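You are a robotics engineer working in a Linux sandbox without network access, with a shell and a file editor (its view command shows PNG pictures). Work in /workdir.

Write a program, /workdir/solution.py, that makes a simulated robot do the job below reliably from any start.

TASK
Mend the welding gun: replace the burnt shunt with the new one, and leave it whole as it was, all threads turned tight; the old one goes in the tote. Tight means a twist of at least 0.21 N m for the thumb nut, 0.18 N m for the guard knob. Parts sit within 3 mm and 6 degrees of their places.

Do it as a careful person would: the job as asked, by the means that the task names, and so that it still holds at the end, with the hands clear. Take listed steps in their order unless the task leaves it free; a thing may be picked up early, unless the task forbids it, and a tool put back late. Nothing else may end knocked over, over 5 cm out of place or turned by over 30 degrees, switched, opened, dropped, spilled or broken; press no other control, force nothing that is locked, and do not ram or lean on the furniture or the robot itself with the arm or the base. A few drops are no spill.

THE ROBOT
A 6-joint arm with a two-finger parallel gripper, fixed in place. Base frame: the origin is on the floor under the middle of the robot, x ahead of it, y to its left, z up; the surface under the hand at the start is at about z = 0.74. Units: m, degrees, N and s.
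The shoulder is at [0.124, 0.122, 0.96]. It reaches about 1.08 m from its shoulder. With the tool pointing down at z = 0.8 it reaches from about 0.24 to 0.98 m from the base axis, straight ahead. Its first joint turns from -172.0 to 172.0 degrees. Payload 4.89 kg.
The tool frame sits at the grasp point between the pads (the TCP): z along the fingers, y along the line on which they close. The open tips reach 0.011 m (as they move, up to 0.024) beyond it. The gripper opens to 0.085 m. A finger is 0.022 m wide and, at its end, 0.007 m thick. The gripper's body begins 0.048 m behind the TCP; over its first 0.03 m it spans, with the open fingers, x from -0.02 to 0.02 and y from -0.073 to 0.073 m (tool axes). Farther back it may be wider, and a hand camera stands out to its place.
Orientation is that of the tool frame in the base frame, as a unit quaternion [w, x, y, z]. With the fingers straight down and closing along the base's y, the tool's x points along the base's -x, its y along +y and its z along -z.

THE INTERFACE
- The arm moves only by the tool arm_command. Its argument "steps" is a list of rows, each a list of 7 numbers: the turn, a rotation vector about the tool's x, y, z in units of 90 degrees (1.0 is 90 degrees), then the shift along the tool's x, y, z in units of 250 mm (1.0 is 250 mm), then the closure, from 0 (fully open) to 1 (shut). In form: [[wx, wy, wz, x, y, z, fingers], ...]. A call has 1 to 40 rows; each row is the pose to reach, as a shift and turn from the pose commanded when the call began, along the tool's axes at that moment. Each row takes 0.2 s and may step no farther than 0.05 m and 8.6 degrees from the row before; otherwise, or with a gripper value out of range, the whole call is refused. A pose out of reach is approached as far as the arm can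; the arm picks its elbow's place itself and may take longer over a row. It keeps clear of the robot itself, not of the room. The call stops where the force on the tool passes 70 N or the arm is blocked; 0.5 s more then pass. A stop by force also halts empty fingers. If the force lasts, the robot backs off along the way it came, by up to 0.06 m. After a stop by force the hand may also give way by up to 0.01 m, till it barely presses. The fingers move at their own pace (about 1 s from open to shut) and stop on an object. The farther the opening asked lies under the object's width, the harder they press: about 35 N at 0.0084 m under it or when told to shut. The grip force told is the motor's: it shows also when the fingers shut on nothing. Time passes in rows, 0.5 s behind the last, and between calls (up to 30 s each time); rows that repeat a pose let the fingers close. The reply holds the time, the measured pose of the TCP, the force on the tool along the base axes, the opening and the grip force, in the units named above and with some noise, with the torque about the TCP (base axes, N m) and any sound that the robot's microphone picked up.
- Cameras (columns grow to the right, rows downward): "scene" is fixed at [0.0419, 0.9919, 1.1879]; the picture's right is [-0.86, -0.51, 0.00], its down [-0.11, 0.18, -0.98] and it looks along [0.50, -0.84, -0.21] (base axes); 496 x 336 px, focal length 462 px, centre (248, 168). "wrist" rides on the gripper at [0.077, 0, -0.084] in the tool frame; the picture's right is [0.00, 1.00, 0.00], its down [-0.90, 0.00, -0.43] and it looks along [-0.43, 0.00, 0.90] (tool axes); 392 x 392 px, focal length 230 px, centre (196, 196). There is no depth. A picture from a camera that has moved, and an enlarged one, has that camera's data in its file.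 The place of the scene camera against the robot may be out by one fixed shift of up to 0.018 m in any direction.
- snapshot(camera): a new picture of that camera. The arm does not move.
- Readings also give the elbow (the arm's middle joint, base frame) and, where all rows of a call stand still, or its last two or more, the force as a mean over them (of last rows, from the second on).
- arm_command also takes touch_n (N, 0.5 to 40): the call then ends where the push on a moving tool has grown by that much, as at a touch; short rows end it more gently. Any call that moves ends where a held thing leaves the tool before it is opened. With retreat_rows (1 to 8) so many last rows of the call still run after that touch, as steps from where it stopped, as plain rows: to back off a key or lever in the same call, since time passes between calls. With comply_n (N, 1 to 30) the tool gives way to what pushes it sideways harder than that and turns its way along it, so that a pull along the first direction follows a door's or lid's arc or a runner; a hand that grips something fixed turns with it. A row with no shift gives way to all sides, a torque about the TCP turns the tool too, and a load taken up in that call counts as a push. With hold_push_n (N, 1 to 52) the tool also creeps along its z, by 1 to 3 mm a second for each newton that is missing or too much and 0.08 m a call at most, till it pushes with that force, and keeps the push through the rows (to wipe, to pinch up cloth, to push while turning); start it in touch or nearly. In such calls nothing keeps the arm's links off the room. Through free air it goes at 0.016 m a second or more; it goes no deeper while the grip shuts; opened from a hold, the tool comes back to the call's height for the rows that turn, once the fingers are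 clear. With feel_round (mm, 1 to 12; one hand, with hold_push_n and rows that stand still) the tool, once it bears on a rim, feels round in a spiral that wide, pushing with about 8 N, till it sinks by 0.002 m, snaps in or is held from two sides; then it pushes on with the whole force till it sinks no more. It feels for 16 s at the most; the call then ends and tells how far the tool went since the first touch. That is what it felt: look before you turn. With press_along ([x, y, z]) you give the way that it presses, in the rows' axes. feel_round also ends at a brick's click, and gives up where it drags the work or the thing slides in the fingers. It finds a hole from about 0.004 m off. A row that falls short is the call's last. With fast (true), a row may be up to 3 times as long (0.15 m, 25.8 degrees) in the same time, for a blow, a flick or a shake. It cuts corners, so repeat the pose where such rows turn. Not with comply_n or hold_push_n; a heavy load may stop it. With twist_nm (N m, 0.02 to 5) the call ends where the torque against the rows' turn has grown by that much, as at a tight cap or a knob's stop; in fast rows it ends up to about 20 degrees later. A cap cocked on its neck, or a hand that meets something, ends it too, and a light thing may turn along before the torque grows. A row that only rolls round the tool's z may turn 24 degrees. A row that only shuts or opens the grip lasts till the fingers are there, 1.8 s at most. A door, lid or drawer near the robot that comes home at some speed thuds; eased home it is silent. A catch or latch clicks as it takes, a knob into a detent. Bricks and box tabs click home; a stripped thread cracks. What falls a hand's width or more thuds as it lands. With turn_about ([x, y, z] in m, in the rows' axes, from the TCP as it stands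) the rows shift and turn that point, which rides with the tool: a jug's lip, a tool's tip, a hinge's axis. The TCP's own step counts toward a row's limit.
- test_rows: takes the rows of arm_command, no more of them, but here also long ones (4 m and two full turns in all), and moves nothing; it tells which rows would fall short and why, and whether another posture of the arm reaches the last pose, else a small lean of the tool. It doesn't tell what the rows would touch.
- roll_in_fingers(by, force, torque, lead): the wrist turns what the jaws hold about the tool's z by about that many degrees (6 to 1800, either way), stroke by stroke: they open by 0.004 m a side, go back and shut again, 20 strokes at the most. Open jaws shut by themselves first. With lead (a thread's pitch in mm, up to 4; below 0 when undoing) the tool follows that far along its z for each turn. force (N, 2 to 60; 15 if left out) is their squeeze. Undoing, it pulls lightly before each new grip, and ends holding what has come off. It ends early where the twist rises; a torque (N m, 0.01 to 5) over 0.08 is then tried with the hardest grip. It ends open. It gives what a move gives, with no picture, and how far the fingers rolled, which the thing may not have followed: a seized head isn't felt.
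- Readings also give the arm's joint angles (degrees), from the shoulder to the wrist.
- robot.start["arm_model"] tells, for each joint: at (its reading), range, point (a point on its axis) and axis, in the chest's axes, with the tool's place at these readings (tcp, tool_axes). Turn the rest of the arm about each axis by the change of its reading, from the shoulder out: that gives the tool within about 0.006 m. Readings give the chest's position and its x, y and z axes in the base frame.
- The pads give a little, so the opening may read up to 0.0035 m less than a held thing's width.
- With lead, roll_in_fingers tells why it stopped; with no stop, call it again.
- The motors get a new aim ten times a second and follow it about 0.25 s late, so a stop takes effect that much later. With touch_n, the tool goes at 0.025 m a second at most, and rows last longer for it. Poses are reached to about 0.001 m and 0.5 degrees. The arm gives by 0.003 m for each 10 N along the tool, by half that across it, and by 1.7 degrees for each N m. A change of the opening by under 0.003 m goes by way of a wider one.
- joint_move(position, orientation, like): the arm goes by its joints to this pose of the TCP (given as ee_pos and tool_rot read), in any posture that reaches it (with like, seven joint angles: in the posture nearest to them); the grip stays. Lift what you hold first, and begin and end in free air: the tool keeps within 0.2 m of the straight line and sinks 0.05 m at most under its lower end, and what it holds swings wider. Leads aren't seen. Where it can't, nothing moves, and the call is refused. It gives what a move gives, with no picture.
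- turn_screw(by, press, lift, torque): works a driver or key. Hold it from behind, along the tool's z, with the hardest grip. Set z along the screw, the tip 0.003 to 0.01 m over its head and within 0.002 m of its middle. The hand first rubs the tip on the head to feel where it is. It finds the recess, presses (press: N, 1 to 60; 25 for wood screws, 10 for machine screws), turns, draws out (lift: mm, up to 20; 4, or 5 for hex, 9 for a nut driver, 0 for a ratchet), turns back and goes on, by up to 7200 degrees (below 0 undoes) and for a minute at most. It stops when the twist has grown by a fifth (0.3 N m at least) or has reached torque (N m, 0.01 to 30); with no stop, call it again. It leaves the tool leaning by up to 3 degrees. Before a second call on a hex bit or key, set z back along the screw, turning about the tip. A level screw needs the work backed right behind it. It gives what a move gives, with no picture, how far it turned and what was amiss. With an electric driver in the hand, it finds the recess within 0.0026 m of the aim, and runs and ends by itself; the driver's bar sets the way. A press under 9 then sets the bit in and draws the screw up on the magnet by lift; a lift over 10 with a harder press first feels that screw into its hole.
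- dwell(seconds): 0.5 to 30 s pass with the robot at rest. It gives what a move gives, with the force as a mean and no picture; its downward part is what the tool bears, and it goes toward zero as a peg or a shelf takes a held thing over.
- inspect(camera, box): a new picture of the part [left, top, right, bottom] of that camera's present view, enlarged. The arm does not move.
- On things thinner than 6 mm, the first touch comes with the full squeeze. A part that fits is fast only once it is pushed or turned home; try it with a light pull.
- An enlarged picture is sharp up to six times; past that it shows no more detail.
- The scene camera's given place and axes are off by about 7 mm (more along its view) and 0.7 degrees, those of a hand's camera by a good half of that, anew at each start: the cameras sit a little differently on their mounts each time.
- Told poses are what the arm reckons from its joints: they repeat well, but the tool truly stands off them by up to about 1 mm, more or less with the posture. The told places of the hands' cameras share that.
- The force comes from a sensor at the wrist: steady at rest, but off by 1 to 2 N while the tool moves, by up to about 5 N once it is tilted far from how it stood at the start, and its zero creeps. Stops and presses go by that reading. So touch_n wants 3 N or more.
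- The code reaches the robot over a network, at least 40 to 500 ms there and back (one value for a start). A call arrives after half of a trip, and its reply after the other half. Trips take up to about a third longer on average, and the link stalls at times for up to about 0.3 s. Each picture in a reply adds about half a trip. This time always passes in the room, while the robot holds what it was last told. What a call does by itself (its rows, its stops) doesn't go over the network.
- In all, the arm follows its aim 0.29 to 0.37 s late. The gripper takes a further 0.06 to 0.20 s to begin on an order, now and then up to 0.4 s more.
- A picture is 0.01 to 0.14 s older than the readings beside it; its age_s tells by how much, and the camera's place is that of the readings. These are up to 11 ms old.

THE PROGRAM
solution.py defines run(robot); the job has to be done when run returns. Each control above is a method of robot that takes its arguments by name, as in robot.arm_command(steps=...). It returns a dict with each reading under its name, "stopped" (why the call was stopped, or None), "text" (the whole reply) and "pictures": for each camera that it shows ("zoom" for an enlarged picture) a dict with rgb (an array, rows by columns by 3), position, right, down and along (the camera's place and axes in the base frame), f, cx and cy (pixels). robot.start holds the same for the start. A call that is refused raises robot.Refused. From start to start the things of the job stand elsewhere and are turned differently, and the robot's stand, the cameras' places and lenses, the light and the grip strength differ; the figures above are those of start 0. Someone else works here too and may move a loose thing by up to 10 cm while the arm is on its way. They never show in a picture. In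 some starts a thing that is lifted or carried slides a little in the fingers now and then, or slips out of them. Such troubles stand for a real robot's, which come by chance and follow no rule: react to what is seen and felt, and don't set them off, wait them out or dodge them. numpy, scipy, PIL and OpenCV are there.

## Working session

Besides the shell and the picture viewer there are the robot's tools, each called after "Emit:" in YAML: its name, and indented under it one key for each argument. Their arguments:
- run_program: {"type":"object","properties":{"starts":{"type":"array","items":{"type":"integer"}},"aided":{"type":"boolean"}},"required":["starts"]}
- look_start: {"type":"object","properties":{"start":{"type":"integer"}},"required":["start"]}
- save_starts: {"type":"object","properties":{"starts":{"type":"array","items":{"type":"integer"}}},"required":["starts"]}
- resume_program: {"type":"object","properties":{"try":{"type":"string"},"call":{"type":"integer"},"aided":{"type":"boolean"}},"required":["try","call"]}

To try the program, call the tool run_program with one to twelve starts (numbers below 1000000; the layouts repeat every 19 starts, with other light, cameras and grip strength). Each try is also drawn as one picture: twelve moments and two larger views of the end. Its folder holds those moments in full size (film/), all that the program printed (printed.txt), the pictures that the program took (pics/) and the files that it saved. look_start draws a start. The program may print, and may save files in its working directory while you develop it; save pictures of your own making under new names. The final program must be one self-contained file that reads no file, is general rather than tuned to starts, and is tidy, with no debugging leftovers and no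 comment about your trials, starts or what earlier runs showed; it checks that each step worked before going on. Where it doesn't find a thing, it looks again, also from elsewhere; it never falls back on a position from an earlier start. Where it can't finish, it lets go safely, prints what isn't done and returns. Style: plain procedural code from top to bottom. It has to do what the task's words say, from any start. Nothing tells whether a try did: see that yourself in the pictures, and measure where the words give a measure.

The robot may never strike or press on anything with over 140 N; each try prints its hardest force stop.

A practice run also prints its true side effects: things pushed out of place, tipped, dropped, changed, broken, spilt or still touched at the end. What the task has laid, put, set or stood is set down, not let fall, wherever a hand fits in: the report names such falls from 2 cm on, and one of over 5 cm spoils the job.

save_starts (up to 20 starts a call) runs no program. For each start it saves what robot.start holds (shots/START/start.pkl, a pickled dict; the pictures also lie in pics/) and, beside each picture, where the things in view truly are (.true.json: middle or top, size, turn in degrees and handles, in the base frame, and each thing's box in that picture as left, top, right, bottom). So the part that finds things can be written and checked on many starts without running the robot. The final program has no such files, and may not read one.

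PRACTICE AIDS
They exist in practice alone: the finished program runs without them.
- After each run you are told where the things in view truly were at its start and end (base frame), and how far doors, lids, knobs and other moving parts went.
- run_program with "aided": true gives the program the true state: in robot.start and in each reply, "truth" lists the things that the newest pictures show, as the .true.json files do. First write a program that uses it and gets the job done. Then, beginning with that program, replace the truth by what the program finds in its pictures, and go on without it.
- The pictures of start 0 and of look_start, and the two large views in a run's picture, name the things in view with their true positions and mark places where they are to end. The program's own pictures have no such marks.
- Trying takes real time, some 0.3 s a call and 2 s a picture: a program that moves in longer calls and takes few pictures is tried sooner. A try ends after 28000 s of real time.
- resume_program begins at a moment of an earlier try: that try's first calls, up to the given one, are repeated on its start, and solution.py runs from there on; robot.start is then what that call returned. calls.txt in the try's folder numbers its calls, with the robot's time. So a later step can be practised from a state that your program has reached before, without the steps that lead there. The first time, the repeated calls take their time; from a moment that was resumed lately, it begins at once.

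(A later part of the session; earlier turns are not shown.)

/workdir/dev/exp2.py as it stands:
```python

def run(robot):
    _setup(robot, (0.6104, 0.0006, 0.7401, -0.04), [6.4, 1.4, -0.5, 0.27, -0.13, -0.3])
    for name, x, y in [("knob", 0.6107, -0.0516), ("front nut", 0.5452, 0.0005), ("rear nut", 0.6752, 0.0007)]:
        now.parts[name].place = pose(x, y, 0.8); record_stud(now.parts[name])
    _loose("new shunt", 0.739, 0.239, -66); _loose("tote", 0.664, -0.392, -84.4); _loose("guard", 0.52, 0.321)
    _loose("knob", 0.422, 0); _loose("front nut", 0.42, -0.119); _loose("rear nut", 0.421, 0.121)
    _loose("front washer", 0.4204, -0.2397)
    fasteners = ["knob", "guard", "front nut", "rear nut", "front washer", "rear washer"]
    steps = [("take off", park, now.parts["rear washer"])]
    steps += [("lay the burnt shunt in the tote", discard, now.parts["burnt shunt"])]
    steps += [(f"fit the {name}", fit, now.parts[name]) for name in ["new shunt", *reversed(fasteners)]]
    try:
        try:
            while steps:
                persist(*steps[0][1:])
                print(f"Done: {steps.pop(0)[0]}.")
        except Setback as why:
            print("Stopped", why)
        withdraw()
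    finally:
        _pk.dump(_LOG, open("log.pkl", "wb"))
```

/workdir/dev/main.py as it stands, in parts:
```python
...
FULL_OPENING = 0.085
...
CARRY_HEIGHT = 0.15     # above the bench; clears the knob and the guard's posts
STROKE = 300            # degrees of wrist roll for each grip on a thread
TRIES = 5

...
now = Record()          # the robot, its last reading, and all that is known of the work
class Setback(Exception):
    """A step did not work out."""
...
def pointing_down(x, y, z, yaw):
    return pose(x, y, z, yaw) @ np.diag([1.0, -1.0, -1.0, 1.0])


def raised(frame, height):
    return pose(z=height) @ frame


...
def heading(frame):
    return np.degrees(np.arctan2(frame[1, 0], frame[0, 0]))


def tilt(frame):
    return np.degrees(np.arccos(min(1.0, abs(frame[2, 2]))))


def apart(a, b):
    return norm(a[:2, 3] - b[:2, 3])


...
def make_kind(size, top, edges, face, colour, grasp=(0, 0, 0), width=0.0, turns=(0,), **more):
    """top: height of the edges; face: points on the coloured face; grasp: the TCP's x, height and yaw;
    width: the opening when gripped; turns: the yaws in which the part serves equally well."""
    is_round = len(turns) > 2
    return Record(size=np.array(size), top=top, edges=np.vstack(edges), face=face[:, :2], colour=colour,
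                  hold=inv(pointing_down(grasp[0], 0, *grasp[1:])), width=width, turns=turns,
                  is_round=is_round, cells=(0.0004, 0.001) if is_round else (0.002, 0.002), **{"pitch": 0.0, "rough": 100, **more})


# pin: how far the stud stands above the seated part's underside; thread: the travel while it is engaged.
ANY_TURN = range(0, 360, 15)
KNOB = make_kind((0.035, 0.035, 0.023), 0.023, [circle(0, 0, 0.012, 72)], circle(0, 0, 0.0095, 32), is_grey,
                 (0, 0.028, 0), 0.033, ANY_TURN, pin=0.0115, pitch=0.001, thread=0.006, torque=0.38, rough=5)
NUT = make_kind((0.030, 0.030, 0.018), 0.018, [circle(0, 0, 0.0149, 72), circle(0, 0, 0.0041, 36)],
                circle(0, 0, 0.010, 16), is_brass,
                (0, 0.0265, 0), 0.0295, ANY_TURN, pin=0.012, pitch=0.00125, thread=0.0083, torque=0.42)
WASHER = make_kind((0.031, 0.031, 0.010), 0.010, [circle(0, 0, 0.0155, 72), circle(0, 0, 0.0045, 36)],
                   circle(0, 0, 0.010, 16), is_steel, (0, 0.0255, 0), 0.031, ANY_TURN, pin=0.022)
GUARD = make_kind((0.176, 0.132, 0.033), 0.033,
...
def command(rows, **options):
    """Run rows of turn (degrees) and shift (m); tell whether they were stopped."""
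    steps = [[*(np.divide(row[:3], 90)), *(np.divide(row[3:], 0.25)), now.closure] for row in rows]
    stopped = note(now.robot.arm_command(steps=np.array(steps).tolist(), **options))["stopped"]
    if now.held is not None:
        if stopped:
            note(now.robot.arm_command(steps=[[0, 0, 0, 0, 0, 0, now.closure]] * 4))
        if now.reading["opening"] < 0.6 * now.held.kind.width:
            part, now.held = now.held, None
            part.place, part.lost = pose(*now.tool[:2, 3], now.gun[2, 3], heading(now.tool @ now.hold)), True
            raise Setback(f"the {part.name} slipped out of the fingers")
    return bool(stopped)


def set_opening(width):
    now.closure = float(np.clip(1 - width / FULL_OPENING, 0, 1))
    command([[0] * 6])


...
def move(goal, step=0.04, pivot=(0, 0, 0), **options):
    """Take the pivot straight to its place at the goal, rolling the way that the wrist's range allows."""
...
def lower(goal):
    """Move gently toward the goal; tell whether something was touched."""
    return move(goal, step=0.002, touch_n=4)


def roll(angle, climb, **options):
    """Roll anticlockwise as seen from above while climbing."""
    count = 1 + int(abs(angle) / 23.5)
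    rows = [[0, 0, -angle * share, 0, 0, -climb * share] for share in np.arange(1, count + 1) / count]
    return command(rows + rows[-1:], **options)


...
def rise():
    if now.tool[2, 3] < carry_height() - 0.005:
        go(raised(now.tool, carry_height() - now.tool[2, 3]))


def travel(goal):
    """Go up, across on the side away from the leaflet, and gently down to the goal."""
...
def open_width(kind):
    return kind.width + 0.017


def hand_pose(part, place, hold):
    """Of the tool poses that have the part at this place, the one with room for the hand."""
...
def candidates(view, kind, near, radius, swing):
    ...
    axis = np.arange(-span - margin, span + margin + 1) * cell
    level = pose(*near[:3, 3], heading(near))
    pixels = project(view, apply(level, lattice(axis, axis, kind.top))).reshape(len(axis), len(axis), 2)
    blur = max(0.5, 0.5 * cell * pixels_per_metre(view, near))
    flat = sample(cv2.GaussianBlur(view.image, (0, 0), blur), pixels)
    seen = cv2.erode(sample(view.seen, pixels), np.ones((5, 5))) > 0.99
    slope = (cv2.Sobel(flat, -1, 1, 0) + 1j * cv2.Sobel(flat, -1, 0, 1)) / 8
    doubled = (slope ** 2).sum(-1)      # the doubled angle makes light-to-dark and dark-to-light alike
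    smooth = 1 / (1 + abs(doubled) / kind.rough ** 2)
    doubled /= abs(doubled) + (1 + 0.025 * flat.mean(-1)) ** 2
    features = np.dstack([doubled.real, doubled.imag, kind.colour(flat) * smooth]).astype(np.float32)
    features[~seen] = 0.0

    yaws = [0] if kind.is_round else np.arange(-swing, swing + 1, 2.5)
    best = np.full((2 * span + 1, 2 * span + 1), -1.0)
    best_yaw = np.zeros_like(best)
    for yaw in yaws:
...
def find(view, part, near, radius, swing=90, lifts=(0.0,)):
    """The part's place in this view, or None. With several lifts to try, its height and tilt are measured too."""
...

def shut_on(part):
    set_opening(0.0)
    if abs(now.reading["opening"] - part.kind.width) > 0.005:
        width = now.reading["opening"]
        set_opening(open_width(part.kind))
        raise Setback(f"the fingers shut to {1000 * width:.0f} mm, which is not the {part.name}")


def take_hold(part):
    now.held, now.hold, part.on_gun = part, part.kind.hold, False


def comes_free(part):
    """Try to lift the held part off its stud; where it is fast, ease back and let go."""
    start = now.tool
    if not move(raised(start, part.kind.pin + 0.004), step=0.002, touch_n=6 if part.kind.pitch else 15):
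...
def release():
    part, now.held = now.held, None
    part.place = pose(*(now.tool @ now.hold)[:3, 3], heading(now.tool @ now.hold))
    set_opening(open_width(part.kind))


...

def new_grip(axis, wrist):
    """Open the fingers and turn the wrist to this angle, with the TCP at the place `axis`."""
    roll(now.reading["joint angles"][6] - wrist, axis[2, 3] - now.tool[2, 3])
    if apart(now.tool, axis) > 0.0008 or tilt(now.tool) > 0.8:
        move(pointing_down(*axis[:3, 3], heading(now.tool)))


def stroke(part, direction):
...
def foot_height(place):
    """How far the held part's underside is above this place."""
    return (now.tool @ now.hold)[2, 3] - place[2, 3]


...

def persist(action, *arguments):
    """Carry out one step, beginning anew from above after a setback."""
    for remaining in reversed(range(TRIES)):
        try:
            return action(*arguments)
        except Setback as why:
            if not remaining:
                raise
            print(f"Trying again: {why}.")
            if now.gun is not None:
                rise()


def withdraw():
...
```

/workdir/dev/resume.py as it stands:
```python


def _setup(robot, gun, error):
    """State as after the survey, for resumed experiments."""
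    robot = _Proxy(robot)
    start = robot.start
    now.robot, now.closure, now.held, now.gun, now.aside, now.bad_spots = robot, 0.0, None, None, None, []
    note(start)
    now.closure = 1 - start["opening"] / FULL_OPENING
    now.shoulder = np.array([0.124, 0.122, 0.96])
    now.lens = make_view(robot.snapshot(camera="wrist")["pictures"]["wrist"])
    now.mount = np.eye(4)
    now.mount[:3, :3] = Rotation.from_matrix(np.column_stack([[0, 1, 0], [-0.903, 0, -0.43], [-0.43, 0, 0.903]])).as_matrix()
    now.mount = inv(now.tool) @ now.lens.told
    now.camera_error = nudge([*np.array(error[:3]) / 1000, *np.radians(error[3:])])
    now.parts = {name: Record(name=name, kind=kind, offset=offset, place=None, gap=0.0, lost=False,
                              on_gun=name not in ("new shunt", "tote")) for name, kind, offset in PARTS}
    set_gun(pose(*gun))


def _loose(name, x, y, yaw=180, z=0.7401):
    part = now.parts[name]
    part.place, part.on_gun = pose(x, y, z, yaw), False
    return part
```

```bash
cd /workdir; grep -E "===|KEPT|SETBACK|o0\.0 |@" runs/025_start0/printed.txt | cut -c1-220
```

```text
   @0 rear washer OK r0.012 free=False score0.84 sup0.96 vis1.00 merit1.80 next1.05 at[0.6756, 0.0007, 0.8161] h180.0 tl0.0 err([0.6, 0.7, 0.1], -0.0, 0)
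=== trial 0
   @1 rear washer OK r0.012 free=False score0.85 sup0.93 vis1.00 merit1.78 next0.73 at[0.47, -0.3286, 0.7401] h0.0 tl0.0 err([1.0, 0.4, 0.1], 0.0, 0)
KEPT
=== trial 1
   @2 rear washer OK r0.012 free=False score0.86 sup0.92 vis1.00 merit1.77 next1.00 at[0.4702, -0.3293, 0.7401] h0.0 tl0.0 err([0.2, 0.7, 0.1], 0.0, 0)
KEPT
=== trial 2
   @3 rear washer OK r0.012 free=False score0.87 sup0.93 vis1.00 merit1.79 next0.75 at[0.4704, -0.3292, 0.7401] h0.0 tl0.0 err([0.4, 0.8, 0.1], 0.0, 0)
KEPT
=== trial 3
   @4 rear washer OK r0.012 free=False score0.87 sup0.93 vis1.00 merit1.79 next1.00 at[0.4699, -0.3298, 0.7401] h0.0 tl0.0 err([-0.1, 0.2, 0.1], 0.0, 0)
KEPT
=== trial 4
   @5 rear washer OK r0.012 free=False score0.85 sup0.87 vis1.00 merit1.72 next0.72 at[0.4697, -0.3293, 0.7401] h0.0 tl0.0 err([0.7, 0.7, 0.1], 0.0, 0)
KEPT
=== trial 5
   @6 rear washer OK r0.012 free=False score0.86 sup0.91 vis1.00 merit1.77 next0.70 at[0.4698, -0.3296, 0.7401] h0.0 tl0.0 err([-0.2, 0.4, 0.1], 0.0, 0)
   #88 t727 arm_16  p[0.4698, -0.3561, 0.7756] h180.0 tl0.2 j7 -55.3 F[-0.1, -1.0, 0.7] Tz-0.02 o0.0 stopped in row 7: the held thing left the tool; the commanded pose is now the measured one
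   #89 t728 arm_4  p[0.4698, -0.356, 0.7755] h180.0 tl0.2 j7 -55.3 F[0.19, -0.82, 0.87] Tz-0.02 o0.0 
SETBACK the rear washer slipped out of the fingers
   @7 rear washer OK r0.050 free=False score0.77 sup0.98 vis0.88 merit1.86 next0.89 at[0.47, -0.3334, 0.7401] h0.0 tl0.0 err([0.0, 0.6, 0.1], 2.0, 0)
=== trial 6
   @8 rear washer OK r0.012 free=False score0.86 sup0.96 vis1.00 merit1.82 next0.73 at[0.4704, -0.3335, 0.7401] h0.0 tl0.0 err([0.4, 0.5, 0.1], 2.0, 0)
KEPT
=== trial 7
   @9 rear washer OK r0.012 free=False score0.86 sup0.93 vis1.00 merit1.79 next0.72 at[0.4701, -0.3296, 0.7401] h0.0 tl0.0 err([0.1, 0.4, 0.1], 2.0, 0)
KEPT
```

```bash
cd /workdir/dev && cat > ed.py <<'EOF'
class Ed:
    def __init__(self, path='main.py'):
        self.path = path; self.s = open(path).read()
    def rep(self, old, new):
        assert self.s.count(old) == 1, (self.s.count(old), old)
        self.s = self.s.replace(old, new)
    def func(self, name, new):
        import re
        m = re.search(r'^def ' + name + r'\(.*?(?=^\S|\Z)', self.s, re.S | re.M) if False else None
        i = self.s.index('\ndef ' + name + '(') + 1
        j = self.s.find('\n\n\n', i)
        j = len(self.s) if j < 0 else j + 1
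        self.s = self.s[:i] + new.lstrip('\n') + (self.s[j:] if new.strip() else self.s[j + 2:])
    def save(self):
        open(self.path, 'w').write(self.s)
EOF
python - <<'EOF'
from ed import Ed
e = Ed()
e.rep('''STROKE = 300            # degrees of wrist roll for each grip on a thread
''', '''FACET = 36              # degrees between the flats of a nut or washer
STROKE = 8 * FACET      # of the wrist, for each grip on a thread
''')
e.rep('''    is_round = len(turns) > 2
    return Record(size=np.array(size), top=top, edges=np.vstack(edges), face=face[:, :2], colour=colour,
                  hold=inv(pointing_down(grasp[0], 0, *grasp[1:])), width=width, turns=turns,
                  is_round=is_round, cells=(0.0004, 0.001) if is_round else (0.002, 0.002), **{"pitch": 0.0, "rough": 100, **more})
''', '''    is_round = len(turns) > 2
    usual = {"pitch": 0.0, "grain": 100, "shut_to": 0.0, "flats": FULL_OPENING}
    return Record(size=np.array(size), top=top, edges=np.vstack(edges), face=face[:, :2], colour=colour,
                  hold=inv(pointing_down(grasp[0], 0, *grasp[1:])), width=width, turns=turns,
                  is_round=is_round, cells=(0.0004, 0.001) if is_round else (0.002, 0.002), **{**usual, **more})
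''')
e.rep("torque=0.38, rough=5)", "torque=0.38, grain=5)")
e.rep("kind.rough ** 2", "kind.grain ** 2")
e.rep("pitch=0.00125, thread=0.0083, torque=0.42)", "pitch=0.00125, thread=0.0083, torque=0.42, flats=0.0293)")
e.rep("is_steel, (0, 0.0255, 0), 0.031, ANY_TURN, pin=0.022)", "is_steel, (0, 0.025, 0), 0.031, ANY_TURN, pin=0.022,\n                   flats=0.0304, shut_to=0.024)")
e.rep('''            raise Setback(f"the {part.name} slipped out of the fingers")
''', '''            set_opening(open_width(part.kind))
            raise Setback(f"the {part.name} slipped out of the fingers")
''')
e.func('shut_on', '''
def shut_on(part):
    """Grip the part; a nut or washer by its flats, since its corners give a poor hold."""
    kind = part.kind
    for remaining in reversed(range(3)):
        set_opening(kind.shut_to)
        width = now.reading["opening"]
        fits = abs(width - kind.width) < 0.005
        if fits and (width < kind.flats or not remaining):
            return
        set_opening(open_width(kind))
        if not fits:
            raise Setback(f"the fingers shut to {1000 * width:.0f} mm, which is not the {part.name}")
        roll(15 if now.reading["joint angles"][6] > -100 else -15, 0.0)
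''')
e.func('new_grip', '''
def new_grip(axis, wrist):
    """Turn the open hand by whole facets to about this wrist angle, with the TCP at the place `axis`."""
    roll(FACET * round((now.reading["joint angles"][6] - wrist) / FACET), axis[2, 3] - now.tool[2, 3])
    if apart(now.tool, axis) > 0.0008 or tilt(now.tool) > 0.8:
        move(pointing_down(*axis[:3, 3], heading(now.tool)))
''')
e.func('persist', '''
def persist(action, *arguments):
    """Carry out one step, beginning anew from above after a setback."""
    for attempt in range(TRIES):
        try:
            if attempt and now.gun is not None:
                rise()
            return action(*arguments)
        except Setback as why:
            if attempt == TRIES - 1:
                raise
            print(f"Trying again: {why}.")
''')
e.save()
EOF
grep -n "range" ../start0/pics/000_wrist.json | head -2; python - <<'EOF'
import pickle
s = pickle.load(open('/workdir/shots/0/start.pkl','rb'))
print(s['arm_model']['range'])
EOF
cat main.py harness.py resume.py exp2.py > ../solution.py
```

```text
[[-170.0, 170.0], [-95.0, 112.0], [0.0, 0.0], [2.0, 164.0], [-66.0, 273.0], [-170.0, 170.0], [-175.0, 175.0]]
```

```bash
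cd /workdir/dev && python - <<'EOF'
from ed import Ed
e = Ed()
e.rep('''STROKE = 8 * FACET      # of the wrist, for each grip on a thread
''', '''SWING = 150             # degrees that the wrist rolls to either side on a thread
''')
e.func('stroke', '''
def stroke(part, direction):
    """One swing of the wrist on a thread, upward (1) or downward (-1); tell whether the twist stopped it."""
    kind = part.kind
    new_grip(raised(part.seat @ inv(kind.hold), part.gap), direction * SWING)
    shut_on(part)
    turn = now.reading["joint angles"][6] + direction * SWING
    part.gap = min(part.gap + kind.pitch * turn / 360, kind.thread)
    part.place = raised(part.seat, part.gap)
    return roll(turn, kind.pitch * turn / 360, twist_nm=0.3 if direction < 0 else 2.0)
''')
e.rep("for wrist in (-STROKE / 2, STROKE / 2):", "for wrist in (-SWING, SWING):")
e.rep("part.kind.pitch * STROKE / 360", "part.kind.pitch * 2 * SWING / 360")
e.save()
EOF
grep -n STROKE main.py; cat main.py harness.py resume.py exp2.py > ../solution.py
```

```text
(no output)
```

Emit:
resume_program:
  try: "016_start0"
  call: 211
  aided: true

```text
start 0: the program crashed; ended at 589 s after 30 calls; force stops 0; side effects: wg burnt is still touched; picture: runs/026_start0/film.png
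truly, at the start (base frame, m): new shunt middle [0.738, 0.238, 0.761], turned 24.0 degrees; pressure washer middle [0.545, 0.0, 0.821], turned -90.0 degrees; shunt guard middle [0.61, 0.0, 0.844], turned -90.0 degrees; guard knob middle [0.61, -0.052, 0.872], turned -90.0 degrees; burnt shunt middle [0.61, 0.0, 0.831], turned -90.0 degrees; tote top [0.665, -0.395, 0.744], turned -85.0 degrees
truly, at the end (base frame, m): new shunt middle [0.738, 0.238, 0.761], turned 24.0 degrees; pressure washer middle [0.42, -0.24, 0.745], turned -86.0 degrees; pressure washer middle [0.519, -0.299, 0.745], turned -106.0 degrees; shunt guard middle [0.52, 0.321, 0.756], turned -90.0 degrees; thumb nut middle [0.42, -0.119, 0.749], turned 14.0 degrees; thumb nut middle [0.421, 0.121, 0.749], turned 13.0 degrees; guard knob middle [0.422, 0.001, 0.751], turned 21.0 degrees; burnt shunt middle [0.665, -0.392, 0.822], turned 6.0 degrees; tote top [0.665, -0.395, 0.744], turned -85.0 degrees; tote middle [0.665, -0.395, 0.757], turned -85.0 degrees
 Tz0.0 o0.06 
   #21 t565 arm_8 {'touch_n': 8} p[0.6101, 0.0008, 0.8858] h90.2 tl0.1 j7 75.8 F[-0.17, -0.26, 0.94] Tz0.0 o0.06 
   @1 burnt shunt OK r0.012 free=False score0.64 sup0.73 vis0.91 merit1.43 next0.00 at[0.6106, -0.0001, 0.8101] h180.0 tl0.0 err([0.6, -0.1, 0.1], -0.0, 0)
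   #23 t567 arm_3  p[0.6113, -0.0008, 0.8852] h90.2 tl0.1 j7 75.6 F[-0.08, -0.36, 0.75] Tz0.0 o0.06 
   #24 t572 arm_22 {'touch_n': 4} p[0.6101, -0.0, 0.8473] h89.6 tl0.1 j7 76.2 F[0.0, -0.38, 0.61] Tz0.01 o0.06 
   #25 t574 arm_1  p[0.6099, 0.0001, 0.8473] h89.7 tl0.3 j7 76.1 F[-0.4, -0.34, 1.33] Tz0.02 o0.0441 
   #26 t578 arm_19 {'touch_n': 15} p[0.6106, 0.0001, 0.8784] h89.7 tl0.2 j7 76.2 F[0.02, -0.46, -3.95] Tz-0.02 o0.0441 
   #27 t580 arm_4  p[0.6099, 0.0, 0.9279] h89.7 tl0.2 j7 76.2 F[-0.41, -0.41, -3.16] Tz-0.03 o0.0441 
   #28 t584 arm_15  p[0.6643, -0.3916, 0.9284] h-174.5 tl0.3 j7 -49.2 F[0.14, -0.55, -3.37] Tz-0.01 o0.0441 
   #29 t589 arm_21 {'touch_n': 8} p[0.6644, -0.3924, 0.8375] h-174.5 tl0.3 j7 -49.2 F[-0.07, -0.54, -3.08] Tz0.01 o0.0441 
Traceback (most recent call last):
  File "solution.py", line 1096, in run
    persist(*steps[0][1:])
    ~~~~~~~^^^^^^^^^^^^^^^
  File "solution.py", line 954, in persist
    return action(*arguments)
  File "solution.py", line 837, in discard
    place = look_closely(tote, tote.place, 0.12)
  File "solution.py", line 547, in look_closely
    return find(view, part, near, radius, 20, lifts)
  File "solution.py", line 1042, in find
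    print(f"   @{view.index} {part.name} {'OK' if place is not None else 'NONE'} r{radius:.3f} free={len(lifts) > 1} score{s:.2f} sup{sup:.2f} vis{vis:.2f} merit{min(1, s / max(vis, .01)) + sup:.2f} next{rest:.2f} at{np.round(p[:3, 3], 4).tolist()} h{heading(p):.1f} tl{tilt(p):.1f} err{_truth(part.kind, p)}")
                                                                                                                                                                                                                                                                                               ~~~~~~^^^^^^^^^^^^^^
  File "solution.py", line 1023, in _truth
    return min(out)[1:] if out else None
           ~~~^^^^^
TypeError: '<' not supported between instances of 'int' and 'NoneType'
```

```bash
cd /workdir; grep -v "^   #" runs/026_start0/printed.txt | cut -c1-220
```

```text
   @0 rear washer OK r0.012 free=False score0.84 sup0.96 vis1.00 merit1.80 next1.05 at[0.6756, 0.0007, 0.8161] h180.0 tl0.0 err([0.6, 0.7, 0.1], -0.0, 0)
Done: take off.
   @1 burnt shunt OK r0.012 free=False score0.64 sup0.73 vis0.91 merit1.43 next0.00 at[0.6106, -0.0001, 0.8101] h180.0 tl0.0 err([0.6, -0.1, 0.1], -0.0, 0)
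Traceback (most recent call last):
  File "solution.py", line 1096, in run
    persist(*steps[0][1:])
    ~~~~~~~^^^^^^^^^^^^^^^
  File "solution.py", line 954, in persist
    return action(*arguments)
  File "solution.py", line 837, in discard
    place = look_closely(tote, tote.place, 0.12)
  File "solution.py", line 547, in look_closely
    return find(view, part, near, radius, 20, lifts)
  File "solution.py", line 1042, in find
    print(f"   @{view.index} {part.name} {'OK' if place is not None else 'NONE'} r{radius:.3f} free={len(lifts) > 1} score{s:.2f} sup{sup:.2f} vis{vis:.2f} merit{min(1, s / max(vis, .01)) + sup:.2f} next{rest:.2f} at{np.
                                                                                                                                                                                                                            
  File "solution.py", line 1023, in _truth
    return min(out)[1:] if out else None
           ~~~^^^^^
TypeError: '<' not supported between instances of 'int' and 'NoneType'
```

```bash
cd /workdir/dev && sed -i 's/return min(out)\[1:\] if out else None/return min(out, key=lambda o: o[0])[1:] if out else None/' harness.py && grep -n "min(out" harness.py && cat main.py harness.py resume.py exp2.py > ../solution.py
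```

```text
28:    return min(out, key=lambda o: o[0])[1:] if out else None
```

Emit:
resume_program:
  try: "016_start0"
  call: 211
  aided: true

```text
start 0: the program crashed; ended at 1056 s after 209 calls; force stops 0; side effects: wg burnt is still touched; picture: runs/027_start0/film.png
truly, at the start (base frame, m): new shunt middle [0.738, 0.238, 0.761], turned 24.0 degrees; pressure washer middle [0.545, 0.0, 0.821], turned -90.0 degrees; shunt guard middle [0.61, 0.0, 0.844], turned -90.0 degrees; guard knob middle [0.61, -0.052, 0.872], turned -90.0 degrees; burnt shunt middle [0.61, 0.0, 0.831], turned -90.0 degrees; tote top [0.665, -0.395, 0.744], turned -85.0 degrees
truly, at the end (base frame, m): new shunt middle [0.738, 0.238, 0.761], turned 24.0 degrees; pressure washer middle [0.42, -0.24, 0.745], turned -86.0 degrees; pressure washer middle [0.52, -0.299, 0.745], turned -106.0 degrees; shunt guard middle [0.52, 0.321, 0.756], turned -90.0 degrees; thumb nut middle [0.42, -0.119, 0.749], turned 14.0 degrees; thumb nut middle [0.421, 0.121, 0.749], turned 13.0 degrees; guard knob middle [0.422, 0.001, 0.751], turned 21.0 degrees; burnt shunt middle [0.36, -0.34, 0.776], turned -90.0 degrees; tote top [0.665, -0.395, 0.744], turned -85.0 degrees; tote middle [0.665, -0.395, 0.757], turned -85.0 degrees
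.6 j7 24.7 F[0.2, 0.5, -2.98] Tz-0.02 o0.0423 
   #199 t1023 arm_29 {'touch_n': 8} p[0.3604, -0.3388, 0.8008] h89.8 tl0.3 j7 24.5 F[0.7, 0.0, -3.0] Tz0.0 o0.0423 stopped in row 28: TOUCH
   #200 t1025 arm_4  p[0.3605, -0.3391, 0.8011] h89.8 tl0.3 j7 24.5 F[0.33, 0.14, -3.27] Tz0.0 o0.0423 
Trying again: the hand met something (by touch).
   #201 t1027 arm_6  p[0.3603, -0.3388, 0.9271] h89.8 tl0.3 j7 24.5 F[-0.08, 0.84, -3.02] Tz-0.02 o0.0423 
   #202 t1034 arm_29 {'touch_n': 8} p[0.3605, -0.3392, 0.8008] h89.8 tl0.2 j7 24.5 F[0.92, 1.03, 2.31] Tz-0.01 o0.0423 stopped in row 29: TOUCH
   #203 t1035 arm_4  p[0.3605, -0.3393, 0.8007] h89.8 tl0.3 j7 24.5 F[0.23, 0.4, -2.85] Tz-0.01 o0.0423 
Trying again: the hand met something (by touch).
   #204 t1037 arm_6  p[0.3604, -0.3389, 0.9269] h89.8 tl0.3 j7 24.5 F[0.02, 0.69, -2.79] Tz-0.03 o0.0423 
   #205 t1044 arm_28 {'touch_n': 8} p[0.3606, -0.3394, 0.8] h89.8 tl0.2 j7 24.6 F[1.33, 0.86, 1.36] Tz0.01 o0.0423 stopped in row 28: TOUCH
   #206 t1046 arm_4  p[0.3606, -0.3395, 0.8001] h89.8 tl0.2 j7 24.6 F[0.59, -0.16, -1.84] Tz0.01 o0.0423 
Trying again: the hand met something (by touch).
   #207 t1048 arm_6  p[0.3607, -0.3389, 0.9269] h89.8 tl0.3 j7 24.6 F[0.23, 0.68, -2.85] Tz-0.01 o0.0423 
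   #208 t1054 arm_28 {'touch_n': 8} p[0.3605, -0.3395, 0.8] h89.8 tl0.3 j7 24.5 F[1.28, 0.66, 0.28] Tz0.01 o0.0423 stopped in row 28: TOUCH
   #209 t1056 arm_4  p[0.3607, -0.3395, 0.8002] h89.8 tl0.3 j7 24.5 F[0.24, 0.0, -2.76] Tz0.0 o0.0423 
Traceback (most recent call last):
  File "solution.py", line 1100, in run
    withdraw()
    ~~~~~~~~^^
  File "solution.py", line 964, in withdraw
    persist(park, now.held)
    ~~~~~~~^^^^^^^^^^^^^^^^
  File "solution.py", line 954, in persist
    return action(*arguments)
  File "solution.py", line 827, in park
    set_down(part, free_spot(part))
    ~~~~~~~~^^^^^^^^^^^^^^^^^^^^^^^
  File "solution.py", line 816, in set_down
    travel(raised(goal, 0.02))
    ~~~~~~^^^^^^^^^^^^^^^^^^^^
  File "solution.py", line 296, in travel
    go(goal, step=0.005, touch_n=8)
    ~~^^^^^^^^^^^^^^^^^^^^^^^^^^^^^
  File "solution.py", line 261, in go
    raise Setback(f"the hand met something ({now.reading['stopped'] or 'by touch'})")
<run_path>.Setback: the hand met something (by touch)
```

```bash
cd /workdir; d=$(ls -d runs/* | tail -1); echo $d; grep -v "^   #" $d/printed.txt | cut -c1-220
```

```text
runs/027_start0
   @0 rear washer OK r0.012 free=False score0.86 sup0.96 vis1.00 merit1.83 next1.04 at[0.6755, 0.0009, 0.8161] h180.0 tl0.0 err([0.5, 0.9, 0.1], -0.0, 0)
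Done: take off.
   @1 burnt shunt OK r0.012 free=False score0.64 sup0.79 vis0.90 merit1.50 next0.00 at[0.6109, 0.0001, 0.8101] h180.0 tl0.0 err([0.9, 0.1, 0.1], -0.0, 0)
   @2 tote NONE r0.120 free=False score0.48 sup0.84 vis0.50 merit1.80 next0.00 at[0.6639, -0.3927, 0.7401] h-84.6 tl0.0 err([-1.1, 2.3, 0.1], 0.4, None)
   @3 tote NONE r0.252 free=False score0.79 sup0.51 vis1.00 merit1.30 next1.31 at[0.6532, -0.3946, 0.7401] h-88.0 tl0.0 err([-11.8, 0.4, 0.1], -3.0, None)
   @4 tote OK r0.384 free=False score0.98 sup0.72 vis1.00 merit1.70 next1.34 at[0.6636, -0.3922, 0.7401] h-84.6 tl0.0 err([-1.4, 2.8, 0.1], 0.4, None)
   @5 tote NONE r0.120 free=False score0.48 sup0.84 vis0.49 merit1.82 next0.00 at[0.664, -0.3955, 0.7401] h-84.5 tl0.0 err([-1.0, -0.5, 0.1], 0.5, None)
   @6 tote NONE r0.252 free=False score0.79 sup0.51 vis1.00 merit1.30 next1.35 at[0.6528, -0.3948, 0.7401] h-88.1 tl0.0 err([-12.2, 0.2, 0.1], -3.1, None)
   @7 tote OK r0.384 free=False score0.98 sup0.68 vis1.00 merit1.65 next1.34 at[0.6638, -0.3923, 0.7401] h-84.7 tl0.0 err([-1.2, 2.7, 0.1], 0.3, None)
   @8 tote NONE r0.120 free=False score0.48 sup0.89 vis0.50 merit1.86 next0.00 at[0.6642, -0.3955, 0.7401] h-84.6 tl0.0 err([-0.8, -0.5, 0.1], 0.4, None)
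   @9 tote NONE r0.252 free=False score0.79 sup0.49 vis1.00 merit1.29 next1.15 at[0.6553, -0.3934, 0.7401] h-90.1 tl0.0 err([-9.7, 1.6, 0.1], -5.1, None)
   @10 tote OK r0.384 free=False score0.98 sup0.67 vis1.00 merit1.65 next1.31 at[0.6638, -0.3958, 0.7401] h-84.6 tl0.0 err([-1.2, -0.8, 0.1], 0.4, None)
   @11 tote NONE r0.120 free=False score0.48 sup0.95 vis0.49 merit1.93 next0.00 at[0.664, -0.3926, 0.7401] h-84.6 tl0.0 err([-1.0, 2.4, 0.1], 0.4, None)
   @12 tote NONE r0.252 free=False score0.77 sup0.46 vis1.00 merit1.23 next1.33 at[0.6526, -0.3947, 0.7401] h-88.7 tl0.0 err([-12.4, 0.3, 0.1], -3.7, None)
   @13 tote OK r0.384 free=False score0.98 sup0.66 vis1.00 merit1.64 next1.42 at[0.6638, -0.3922, 0.7401] h-84.7 tl0.0 err([-1.2, 2.8, 0.1], 0.3, None)
   @14 tote NONE r0.120 free=False score0.48 sup0.84 vis0.50 merit1.80 next0.00 at[0.6642, -0.3951, 0.7401] h-84.5 tl0.0 err([-0.8, -0.1, 0.1], 0.5, None)
   @15 tote OK r0.252 free=False score0.77 sup0.59 vis0.74 merit1.59 next1.08 at[0.6608, -0.3945, 0.7401] h-88.2 tl0.0 err([-4.2, 0.5, 0.1], -3.2, None)
Trying again: the tote does not stay in one place.
   @16 tote NONE r0.120 free=False score0.47 sup0.91 vis0.49 merit1.86 next0.00 at[0.6637, -0.3928, 0.7401] h-84.5 tl0.0 err([-1.3, 2.2, 0.1], 0.5, None)
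   @17 tote OK r0.252 free=False score0.53 sup0.73 vis0.63 merit1.56 next1.30 at[0.6693, -0.3918, 0.7401] h-83.4 tl0.0 err([4.3, 3.2, 0.1], 1.6, None)
   @18 tote NONE r0.120 free=False score0.49 sup0.84 vis0.51 merit1.80 next0.00 at[0.6642, -0.3957, 0.7401] h-84.5 tl0.0 err([-0.8, -0.7, 0.1], 0.5, None)
   @19 tote NONE r0.252 free=False score0.87 sup0.60 vis1.00 merit1.47 next1.11 at[0.6609, -0.3941, 0.7401] h-88.2 tl0.0 err([-4.1, 0.9, 0.1], -3.2, None)
   @20 tote OK r0.384 free=False score0.96 sup0.82 vis1.00 merit1.78 next1.45 at[0.6643, -0.3959, 0.7401] h-84.7 tl0.0 err([-0.7, -0.9, 0.1], 0.3, None)
   @21 tote NONE r0.120 free=False score0.48 sup0.84 vis0.49 merit1.82 next0.00 at[0.6638, -0.3926, 0.7401] h-84.5 tl0.0 err([-1.2, 2.4, 0.1], 0.5, None)
   @22 tote NONE r0.252 free=False score0.82 sup0.46 vis1.00 merit1.28 next1.12 at[0.6538, -0.3933, 0.7401] h-90.9 tl0.0 err([-11.2, 1.7, 0.1], -5.9, None)
   @23 tote OK r0.384 free=False score0.98 sup0.73 vis1.00 merit1.71 next1.38 at[0.6636, -0.3923, 0.7401] h-84.7 tl0.0 err([-1.4, 2.7, 0.1], 0.3, None)
   @24 tote NONE r0.120 free=False score0.48 sup1.00 vis0.49 merit1.98 next0.00 at[0.6641, -0.3923, 0.7401] h-84.5 tl0.0 err([-0.9, 2.7, 0.1], 0.5, None)
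   @25 tote NONE r0.252 free=False score0.80 sup0.49 vis1.00 merit1.29 next1.06 at[0.6533, -0.3939, 0.7401] h-91.4 tl0.0 err([-11.7, 1.1, 0.1], -6.4, None)
   @26 tote OK r0.384 free=False score0.98 sup0.68 vis1.00 merit1.66 next1.26 at[0.6638, -0.3923, 0.7401] h-84.6 tl0.0 err([-1.2, 2.7, 0.1], 0.4, None)
   @27 tote NONE r0.120 free=False score0.48 sup0.91 vis0.50 merit1.87 next0.00 at[0.6639, -0.3925, 0.7401] h-84.5 tl0.0 err([-1.1, 2.5, 0.1], 0.5, None)
   @28 tote NONE r0.252 free=False score0.80 sup0.53 vis1.00 merit1.33 next1.06 at[0.6534, -0.3942, 0.7401] h-89.6 tl0.0 err([-11.6, 0.8, 0.1], -4.6, None)
   @29 tote OK r0.384 free=False score0.98 sup0.65 vis1.00 merit1.63 next1.35 at[0.6638, -0.3958, 0.7401] h-84.7 tl0.0 err([-1.2, -0.8, 0.1], 0.3, None)
Trying again: the tote does not stay in one place.
   @30 tote NONE r0.120 free=False score0.48 sup0.85 vis0.49 merit1.83 next0.00 at[0.6638, -0.3927, 0.7401] h-84.5 tl0.0 err([-1.2, 2.3, 0.1], 0.5, None)
   @31 tote NONE r0.252 free=False score0.77 sup0.40 vis1.00 merit1.18 next1.34 at[0.6539, -0.3945, 0.7401] h-90.7 tl0.0 err([-11.1, 0.5, 0.1], -5.7, None)
   @32 tote OK r0.384 free=False score0.98 sup0.75 vis1.00 merit1.73 next1.38 at[0.6638, -0.3923, 0.7401] h-84.7 tl0.0 err([-1.2, 2.7, 0.1], 0.3, None)
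   @33 tote NONE r0.120 free=False score0.48 sup0.84 vis0.50 merit1.80 next0.00 at[0.664, -0.3928, 0.7401] h-84.6 tl0.0 err([-1.0, 2.2, 0.1], 0.4, None)
   @34 tote NONE r0.252 free=False score0.78 sup0.42 vis1.00 merit1.20 next1.10 at[0.6541, -0.394, 0.7401] h-90.5 tl0.0 err([-10.9, 1.0, 0.1], -5.5, None)
   @35 tote OK r0.384 free=False score0.98 sup0.77 vis1.00 merit1.75 next1.39 at[0.6637, -0.3924, 0.7401] h-84.7 tl0.0 err([-1.3, 2.6, 0.1], 0.3, None)
   @36 tote NONE r0.120 free=False score0.48 sup0.82 vis0.50 merit1.78 next0.00 at[0.6641, -0.3958, 0.7401] h-84.5 tl0.0 err([-0.9, -0.8, 0.1], 0.5, None)
   @37 tote NONE r0.252 free=False score0.78 sup0.43 vis1.00 merit1.21 next1.01 at[0.6538, -0.3948, 0.7401] h-89.1 tl0.0 err([-11.2, 0.2, 0.1], -4.1, None)
   @38 tote OK r0.384 free=False score0.98 sup0.66 vis1.00 merit1.64 next1.34 at[0.6639, -0.396, 0.7401] h-84.6 tl0.0 err([-1.1, -1.0, 0.1], 0.4, None)
   @39 tote NONE r0.120 free=False score0.48 sup0.85 vis0.49 merit1.84 next0.00 at[0.6638, -0.3925, 0.7401] h-84.5 tl0.0 err([-1.2, 2.5, 0.1], 0.5, None)
   @40 tote NONE r0.252 free=False score0.79 sup0.43 vis1.00 merit1.22 next1.30 at[0.6542, -0.394, 0.7401] h-90.8 tl0.0 err([-10.8, 1.0, 0.1], -5.8, None)
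   @41 tote OK r0.384 free=False score0.98 sup0.75 vis1.00 merit1.73 next1.38 at[0.6636, -0.3923, 0.7401] h-84.7 tl0.0 err([-1.4, 2.7, 0.1], 0.3, None)
   @42 tote NONE r0.120 free=False score0.48 sup0.96 vis0.50 merit1.92 next0.00 at[0.664, -0.3925, 0.7401] h-84.6 tl0.0 err([-1.0, 2.5, 0.1], 0.4, None)
   @43 tote NONE r0.252 free=False score0.76 sup0.41 vis1.00 merit1.17 next1.35 at[0.6531, -0.3945, 0.7401] h-90.1 tl0.0 err([-11.9, 0.5, 0.1], -5.1, None)
   @44 tote OK r0.384 free=False score0.98 sup0.72 vis1.00 merit1.70 next1.33 at[0.6637, -0.3923, 0.7401] h-84.8 tl0.0 err([-1.3, 2.7, 0.1], 0.2, None)
Trying again: the tote does not stay in one place.
   @45 tote NONE r0.120 free=False score0.48 sup0.88 vis0.50 merit1.84 next0.00 at[0.6642, -0.3925, 0.7401] h-84.5 tl0.0 err([-0.8, 2.5, 0.1], 0.5, None)
   @46 tote NONE r0.252 free=False score0.77 sup0.41 vis1.00 merit1.19 next1.09 at[0.6542, -0.3933, 0.7401] h-91.2 tl0.0 err([-10.8, 1.7, 0.1], -6.2, None)
   @47 tote OK r0.384 free=False score0.98 sup0.71 vis1.00 merit1.69 next1.36 at[0.6636, -0.3922, 0.7401] h-84.6 tl0.0 err([-1.4, 2.8, 0.1], 0.4, None)
   @48 tote NONE r0.120 free=False score0.47 sup0.91 vis0.49 merit1.88 next0.00 at[0.6637, -0.3926, 0.7401] h-84.5 tl0.0 err([-1.3, 2.4, 0.1], 0.5, None)
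   @49 tote NONE r0.252 free=False score0.79 sup0.41 vis1.00 merit1.20 next1.06 at[0.6534, -0.3938, 0.7401] h-91.3 tl0.0 err([-11.6, 1.2, 0.1], -6.3, None)
   @50 tote OK r0.384 free=False score0.98 sup0.72 vis1.00 merit1.70 next1.33 at[0.6635, -0.3923, 0.7401] h-84.7 tl0.0 err([-1.5, 2.7, 0.1], 0.3, None)
   @51 tote NONE r0.120 free=False score0.48 sup0.89 vis0.50 merit1.86 next0.00 at[0.6638, -0.3925, 0.7401] h-84.5 tl0.0 err([-1.2, 2.5, 0.1], 0.5, None)
   @52 tote NONE r0.252 free=False score0.76 sup0.51 vis1.00 merit1.27 next1.32 at[0.653, -0.3951, 0.7401] h-88.8 tl0.0 err([-12.0, -0.1, 0.1], -3.8, None)
   @53 tote OK r0.384 free=False score0.98 sup0.65 vis1.00 merit1.63 next1.33 at[0.6639, -0.3959, 0.7401] h-84.6 tl0.0 err([-1.1, -0.9, 0.1], 0.4, None)
   @54 tote NONE r0.120 free=False score0.48 sup0.93 vis0.49 merit1.91 next0.00 at[0.6639, -0.3925, 0.7401] h-84.6 tl0.0 err([-1.1, 2.5, 0.1], 0.4, None)
   @55 tote NONE r0.252 free=False score0.76 sup0.40 vis1.00 merit1.16 next1.32 at[0.6533, -0.3947, 0.7401] h-90.5 tl0.0 err([-11.7, 0.3, 0.1], -5.5, None)
   @56 tote OK r0.384 free=False score0.98 sup0.72 vis1.00 merit1.70 next1.34 at[0.6639, -0.3923, 0.7401] h-84.7 tl0.0 err([-1.1, 2.7, 0.1], 0.3, None)
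   @57 tote NONE r0.120 free=False score0.48 sup0.84 vis0.50 merit1.81 next0.00 at[0.6638, -0.3929, 0.7401] h-84.6 tl0.0 err([-1.2, 2.1, 0.1], 0.4, None)
   @58 tote OK r0.252 free=False score0.54 sup0.94 vis0.64 merit1.78 next1.18 at[0.6705, -0.3916, 0.7401] h-84.5 tl0.0 err([5.5, 3.4, 0.1], 0.5, None)
Trying again: the tote does not stay in one place.
   @59 tote NONE r0.120 free=False score0.50 sup0.84 vis0.52 merit1.80 next1.45 at[0.664, -0.3954, 0.7401] h-84.5 tl0.0 err([-1.0, -0.4, 0.1], 0.5, None)
   @60 tote NONE r0.252 free=False score0.82 sup0.46 vis1.00 merit1.28 next1.25 at[0.6563, -0.3945, 0.7401] h-87.1 tl0.0 err([-8.7, 0.5, 0.1], -2.1, None)
   @61 tote OK r0.384 free=False score0.98 sup0.77 vis1.00 merit1.75 next1.46 at[0.6641, -0.3958, 0.7401] h-84.6 tl0.0 err([-0.9, -0.8, 0.1], 0.4, None)
   @62 tote NONE r0.120 free=False score0.48 sup0.89 vis0.49 merit1.87 next0.00 at[0.6639, -0.3926, 0.7401] h-84.6 tl0.0 err([-1.1, 2.4, 0.1], 0.4, None)
   @63 tote NONE r0.252 free=False score0.79 sup0.49 vis1.00 merit1.28 next1.22 at[0.6545, -0.3931, 0.7401] h-90.7 tl0.0 err([-10.5, 1.9, 0.1], -5.7, None)
   @64 tote OK r0.384 free=False score0.98 sup0.74 vis1.00 merit1.72 next1.37 at[0.6636, -0.3923, 0.7401] h-84.7 tl0.0 err([-1.4, 2.7, 0.1], 0.3, None)
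   @65 tote NONE r0.120 free=False score0.48 sup0.86 vis0.50 merit1.82 next0.00 at[0.664, -0.3954, 0.7401] h-84.5 tl0.0 err([-1.0, -0.4, 0.1], 0.5, None)
   @66 tote NONE r0.252 free=False score0.79 sup0.42 vis1.00 merit1.21 next1.05 at[0.6542, -0.3943, 0.7401] h-90.5 tl0.0 err([-10.8, 0.7, 0.1], -5.5, None)
   @67 tote OK r0.384 free=False score0.98 sup0.71 vis1.00 merit1.68 next1.37 at[0.6636, -0.3926, 0.7401] h-84.6 tl0.0 err([-1.4, 2.4, 0.1], 0.4, None)
   @68 tote NONE r0.120 free=False score0.48 sup0.82 vis0.50 merit1.78 next0.00 at[0.664, -0.3956, 0.7401] h-84.6 tl0.0 err([-1.0, -0.6, 0.1], 0.4, None)
   @69 tote NONE r0.252 free=False score0.80 sup0.50 vis1.00 merit1.30 next1.06 at[0.6538, -0.3949, 0.7401] h-88.3 tl0.0 err([-11.2, 0.1, 0.1], -3.3, None)
   @70 tote OK r0.384 free=False score0.98 sup0.74 vis1.00 merit1.72 next1.34 at[0.6639, -0.3959, 0.7401] h-84.7 tl0.0 err([-1.1, -0.9, 0.1], 0.3, None)
   @71 tote NONE r0.120 free=False score0.48 sup0.85 vis0.49 merit1.84 next0.00 at[0.6639, -0.3927, 0.7401] h-84.4 tl0.0 err([-1.1, 2.3, 0.1], 0.6, None)
   @72 tote NONE r0.252 free=False score0.81 sup0.51 vis1.00 merit1.32 next1.03 at[0.6539, -0.3948, 0.7401] h-88.9 tl0.0 err([-11.1, 0.2, 0.1], -3.9, None)
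   @73 tote OK r0.384 free=False score0.98 sup0.75 vis1.00 merit1.73 next1.39 at[0.6639, -0.3925, 0.7401] h-84.7 tl0.0 err([-1.1, 2.5, 0.1], 0.3, None)
Stopped the tote does not stay in one place
Trying again: the hand met something (by touch).
Trying again: the hand met something (by touch).
Trying again: the hand met something (by touch).
Trying again: the hand met something (by touch).
Traceback (most recent call last):
  File "solution.py", line 1100, in run
    withdraw()
    ~~~~~~~~^^
  File "solution.py", line 964, in withdraw
    persist(park, now.held)
    ~~~~~~~^^^^^^^^^^^^^^^^
  File "solution.py", line 954, in persist
    return action(*arguments)
  File "solution.py", line 827, in park
    set_down(part, free_spot(part))
    ~~~~~~~~^^^^^^^^^^^^^^^^^^^^^^^
  File "solution.py", line 816, in set_down
    travel(raised(goal, 0.02))
    ~~~~~~^^^^^^^^^^^^^^^^^^^^
  File "solution.py", line 296, in travel
    go(goal, step=0.005, touch_n=8)
    ~~^^^^^^^^^^^^^^^^^^^^^^^^^^^^^
  File "solution.py", line 261, in go
    raise Setback(f"the hand met something ({now.reading['stopped'] or 'by touch'})")
<run_path>.Setback: the hand met something (by touch)
```

```bash
cd /workdir; grep "^   #" runs/027_start0/printed.txt | awk '{print $1,$2,$3,$(NF)}' | sed -n '20,200p' | awk '{ if ($4 != last) print; last=$4 }'; cd dev; cat show.py | head -40; python - <<'EOF'
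import pickle, numpy as np
L = pickle.load(open('/workdir/runs/027_start0/log.pkl','rb'))
for i in (2,3,5,8,14,20,30,40,50,60,73):
    e = L[i]
    t = [x for x in e['truth'] if 'burnt' in x['name']]
    if t: print(i, e['n'], np.round((np.array(t[0]['centre']) - e['tool'][:3,3])*1e3,1), t[0]['tilt'], t[0]['yaw'], e['opening'])
EOF
```

```text
#23 t567 arm_3 o0.06
#25 t574 arm_1 o0.0441
#63 t670 arm_5 o0.0429
#92 t745 arm_40 o0.0423
#196 t1013 arm_18 TOUCH
#197 t1014 arm_4 o0.0423
#199 t1023 arm_29 TOUCH
#200 t1025 arm_4 o0.0423
#202 t1034 arm_29 TOUCH
#203 t1035 arm_4 o0.0423
#205 t1044 arm_28 TOUCH
#206 t1046 arm_4 o0.0423
#208 t1054 arm_28 TOUCH
#209 t1056 arm_4 o0.0423
# show.py run cols scale idx...
import sys
from off import *
setup(); run=glob.glob(f'/workdir/runs/{sys.argv[1]}*')[0]; L=pickle.load(open(run+'/log.pkl','rb')); T=[]
idx=[]
for a in sys.argv[4:]:
    idx+= list(range(int(a.split('-')[0]),min(len(L),int(a.split('-')[1])+1))) if '-' in a else [int(a)]
sc=float(sys.argv[3])
for i in idx:
    e=L[i]; now.camera_error=e['error']; v=hand_view(e['pic'],e['tool'],e['opening']); v.seen[:]=1
    im=draw(v,getattr(M,e['fits'][0][0]),e['fits'][0][1],sc) if e['fits'] else draw(v,sc=sc)
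    im=im.copy(); cv2.putText(im,f"@{i} #{e['n']}",(3,12),0,0.45,(0,255,0)); T.append(im)
mont(T,int(sys.argv[2]))
2 30 [ -0.4  -0.  -15.4] 1 5.0 0.0441
3 32 [ -0.4   0.6 -16.2] 0 0.0 0.0441
5 37 [ -0.4   0.2 -15.5] 1 5.0 0.0441
8 44 [  0.1   0.2 -15.3] 0 5.0 0.0441
14 58 [ -0.4  -0.4 -15.8] 1 5.0 0.0441
20 70 [ -0.5   0.2 -23.1] 7 0.0 0.0429
30 94 [ -0.2  -0.2 -24.9] 12 5.0 0.0423
40 117 [  0.3   0.2 -24.1] 12 0.0 0.0423
50 140 [  0.   -0.2 -24.3] 12 0.0 0.0423
60 163 [ -0.2   0.2 -24.4] 12 0.0 0.0423
73 193 [ -0.4   0.3 -24.4] 12 0.0 0.0423
```

```bash
cd /workdir/dev && python - <<'EOF'
from ed import Ed
e = Ed()
e.rep("if in_view > 0.55 and min(", "if in_view > (0.55 if kind.is_round else 0.4) and min(")
e.func('set_down', '''
def set_down(part, place):
    """Lower the held part till it bears, and let go only if that is at about the place's height."""
    goal = hand_pose(part, place, now.hold)
    sag = 0.01 + 0.12 * part.kind.size[0]       # how much lower it may hang if it has slid
    travel(raised(goal, sag + 0.005))
    if not lower(raised(goal, -0.008)) or foot_height(place) > sag:
        now.bad_spots.append(place)
        raise Setback(f"the {part.name} found no level place to stand")
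    release()
    part.place[2, 3] = place[2, 3]
    rise()
''')
e.save()
EOF
cat main.py harness.py resume.py exp2.py > ../solution.py
```

```text
(no output)
```

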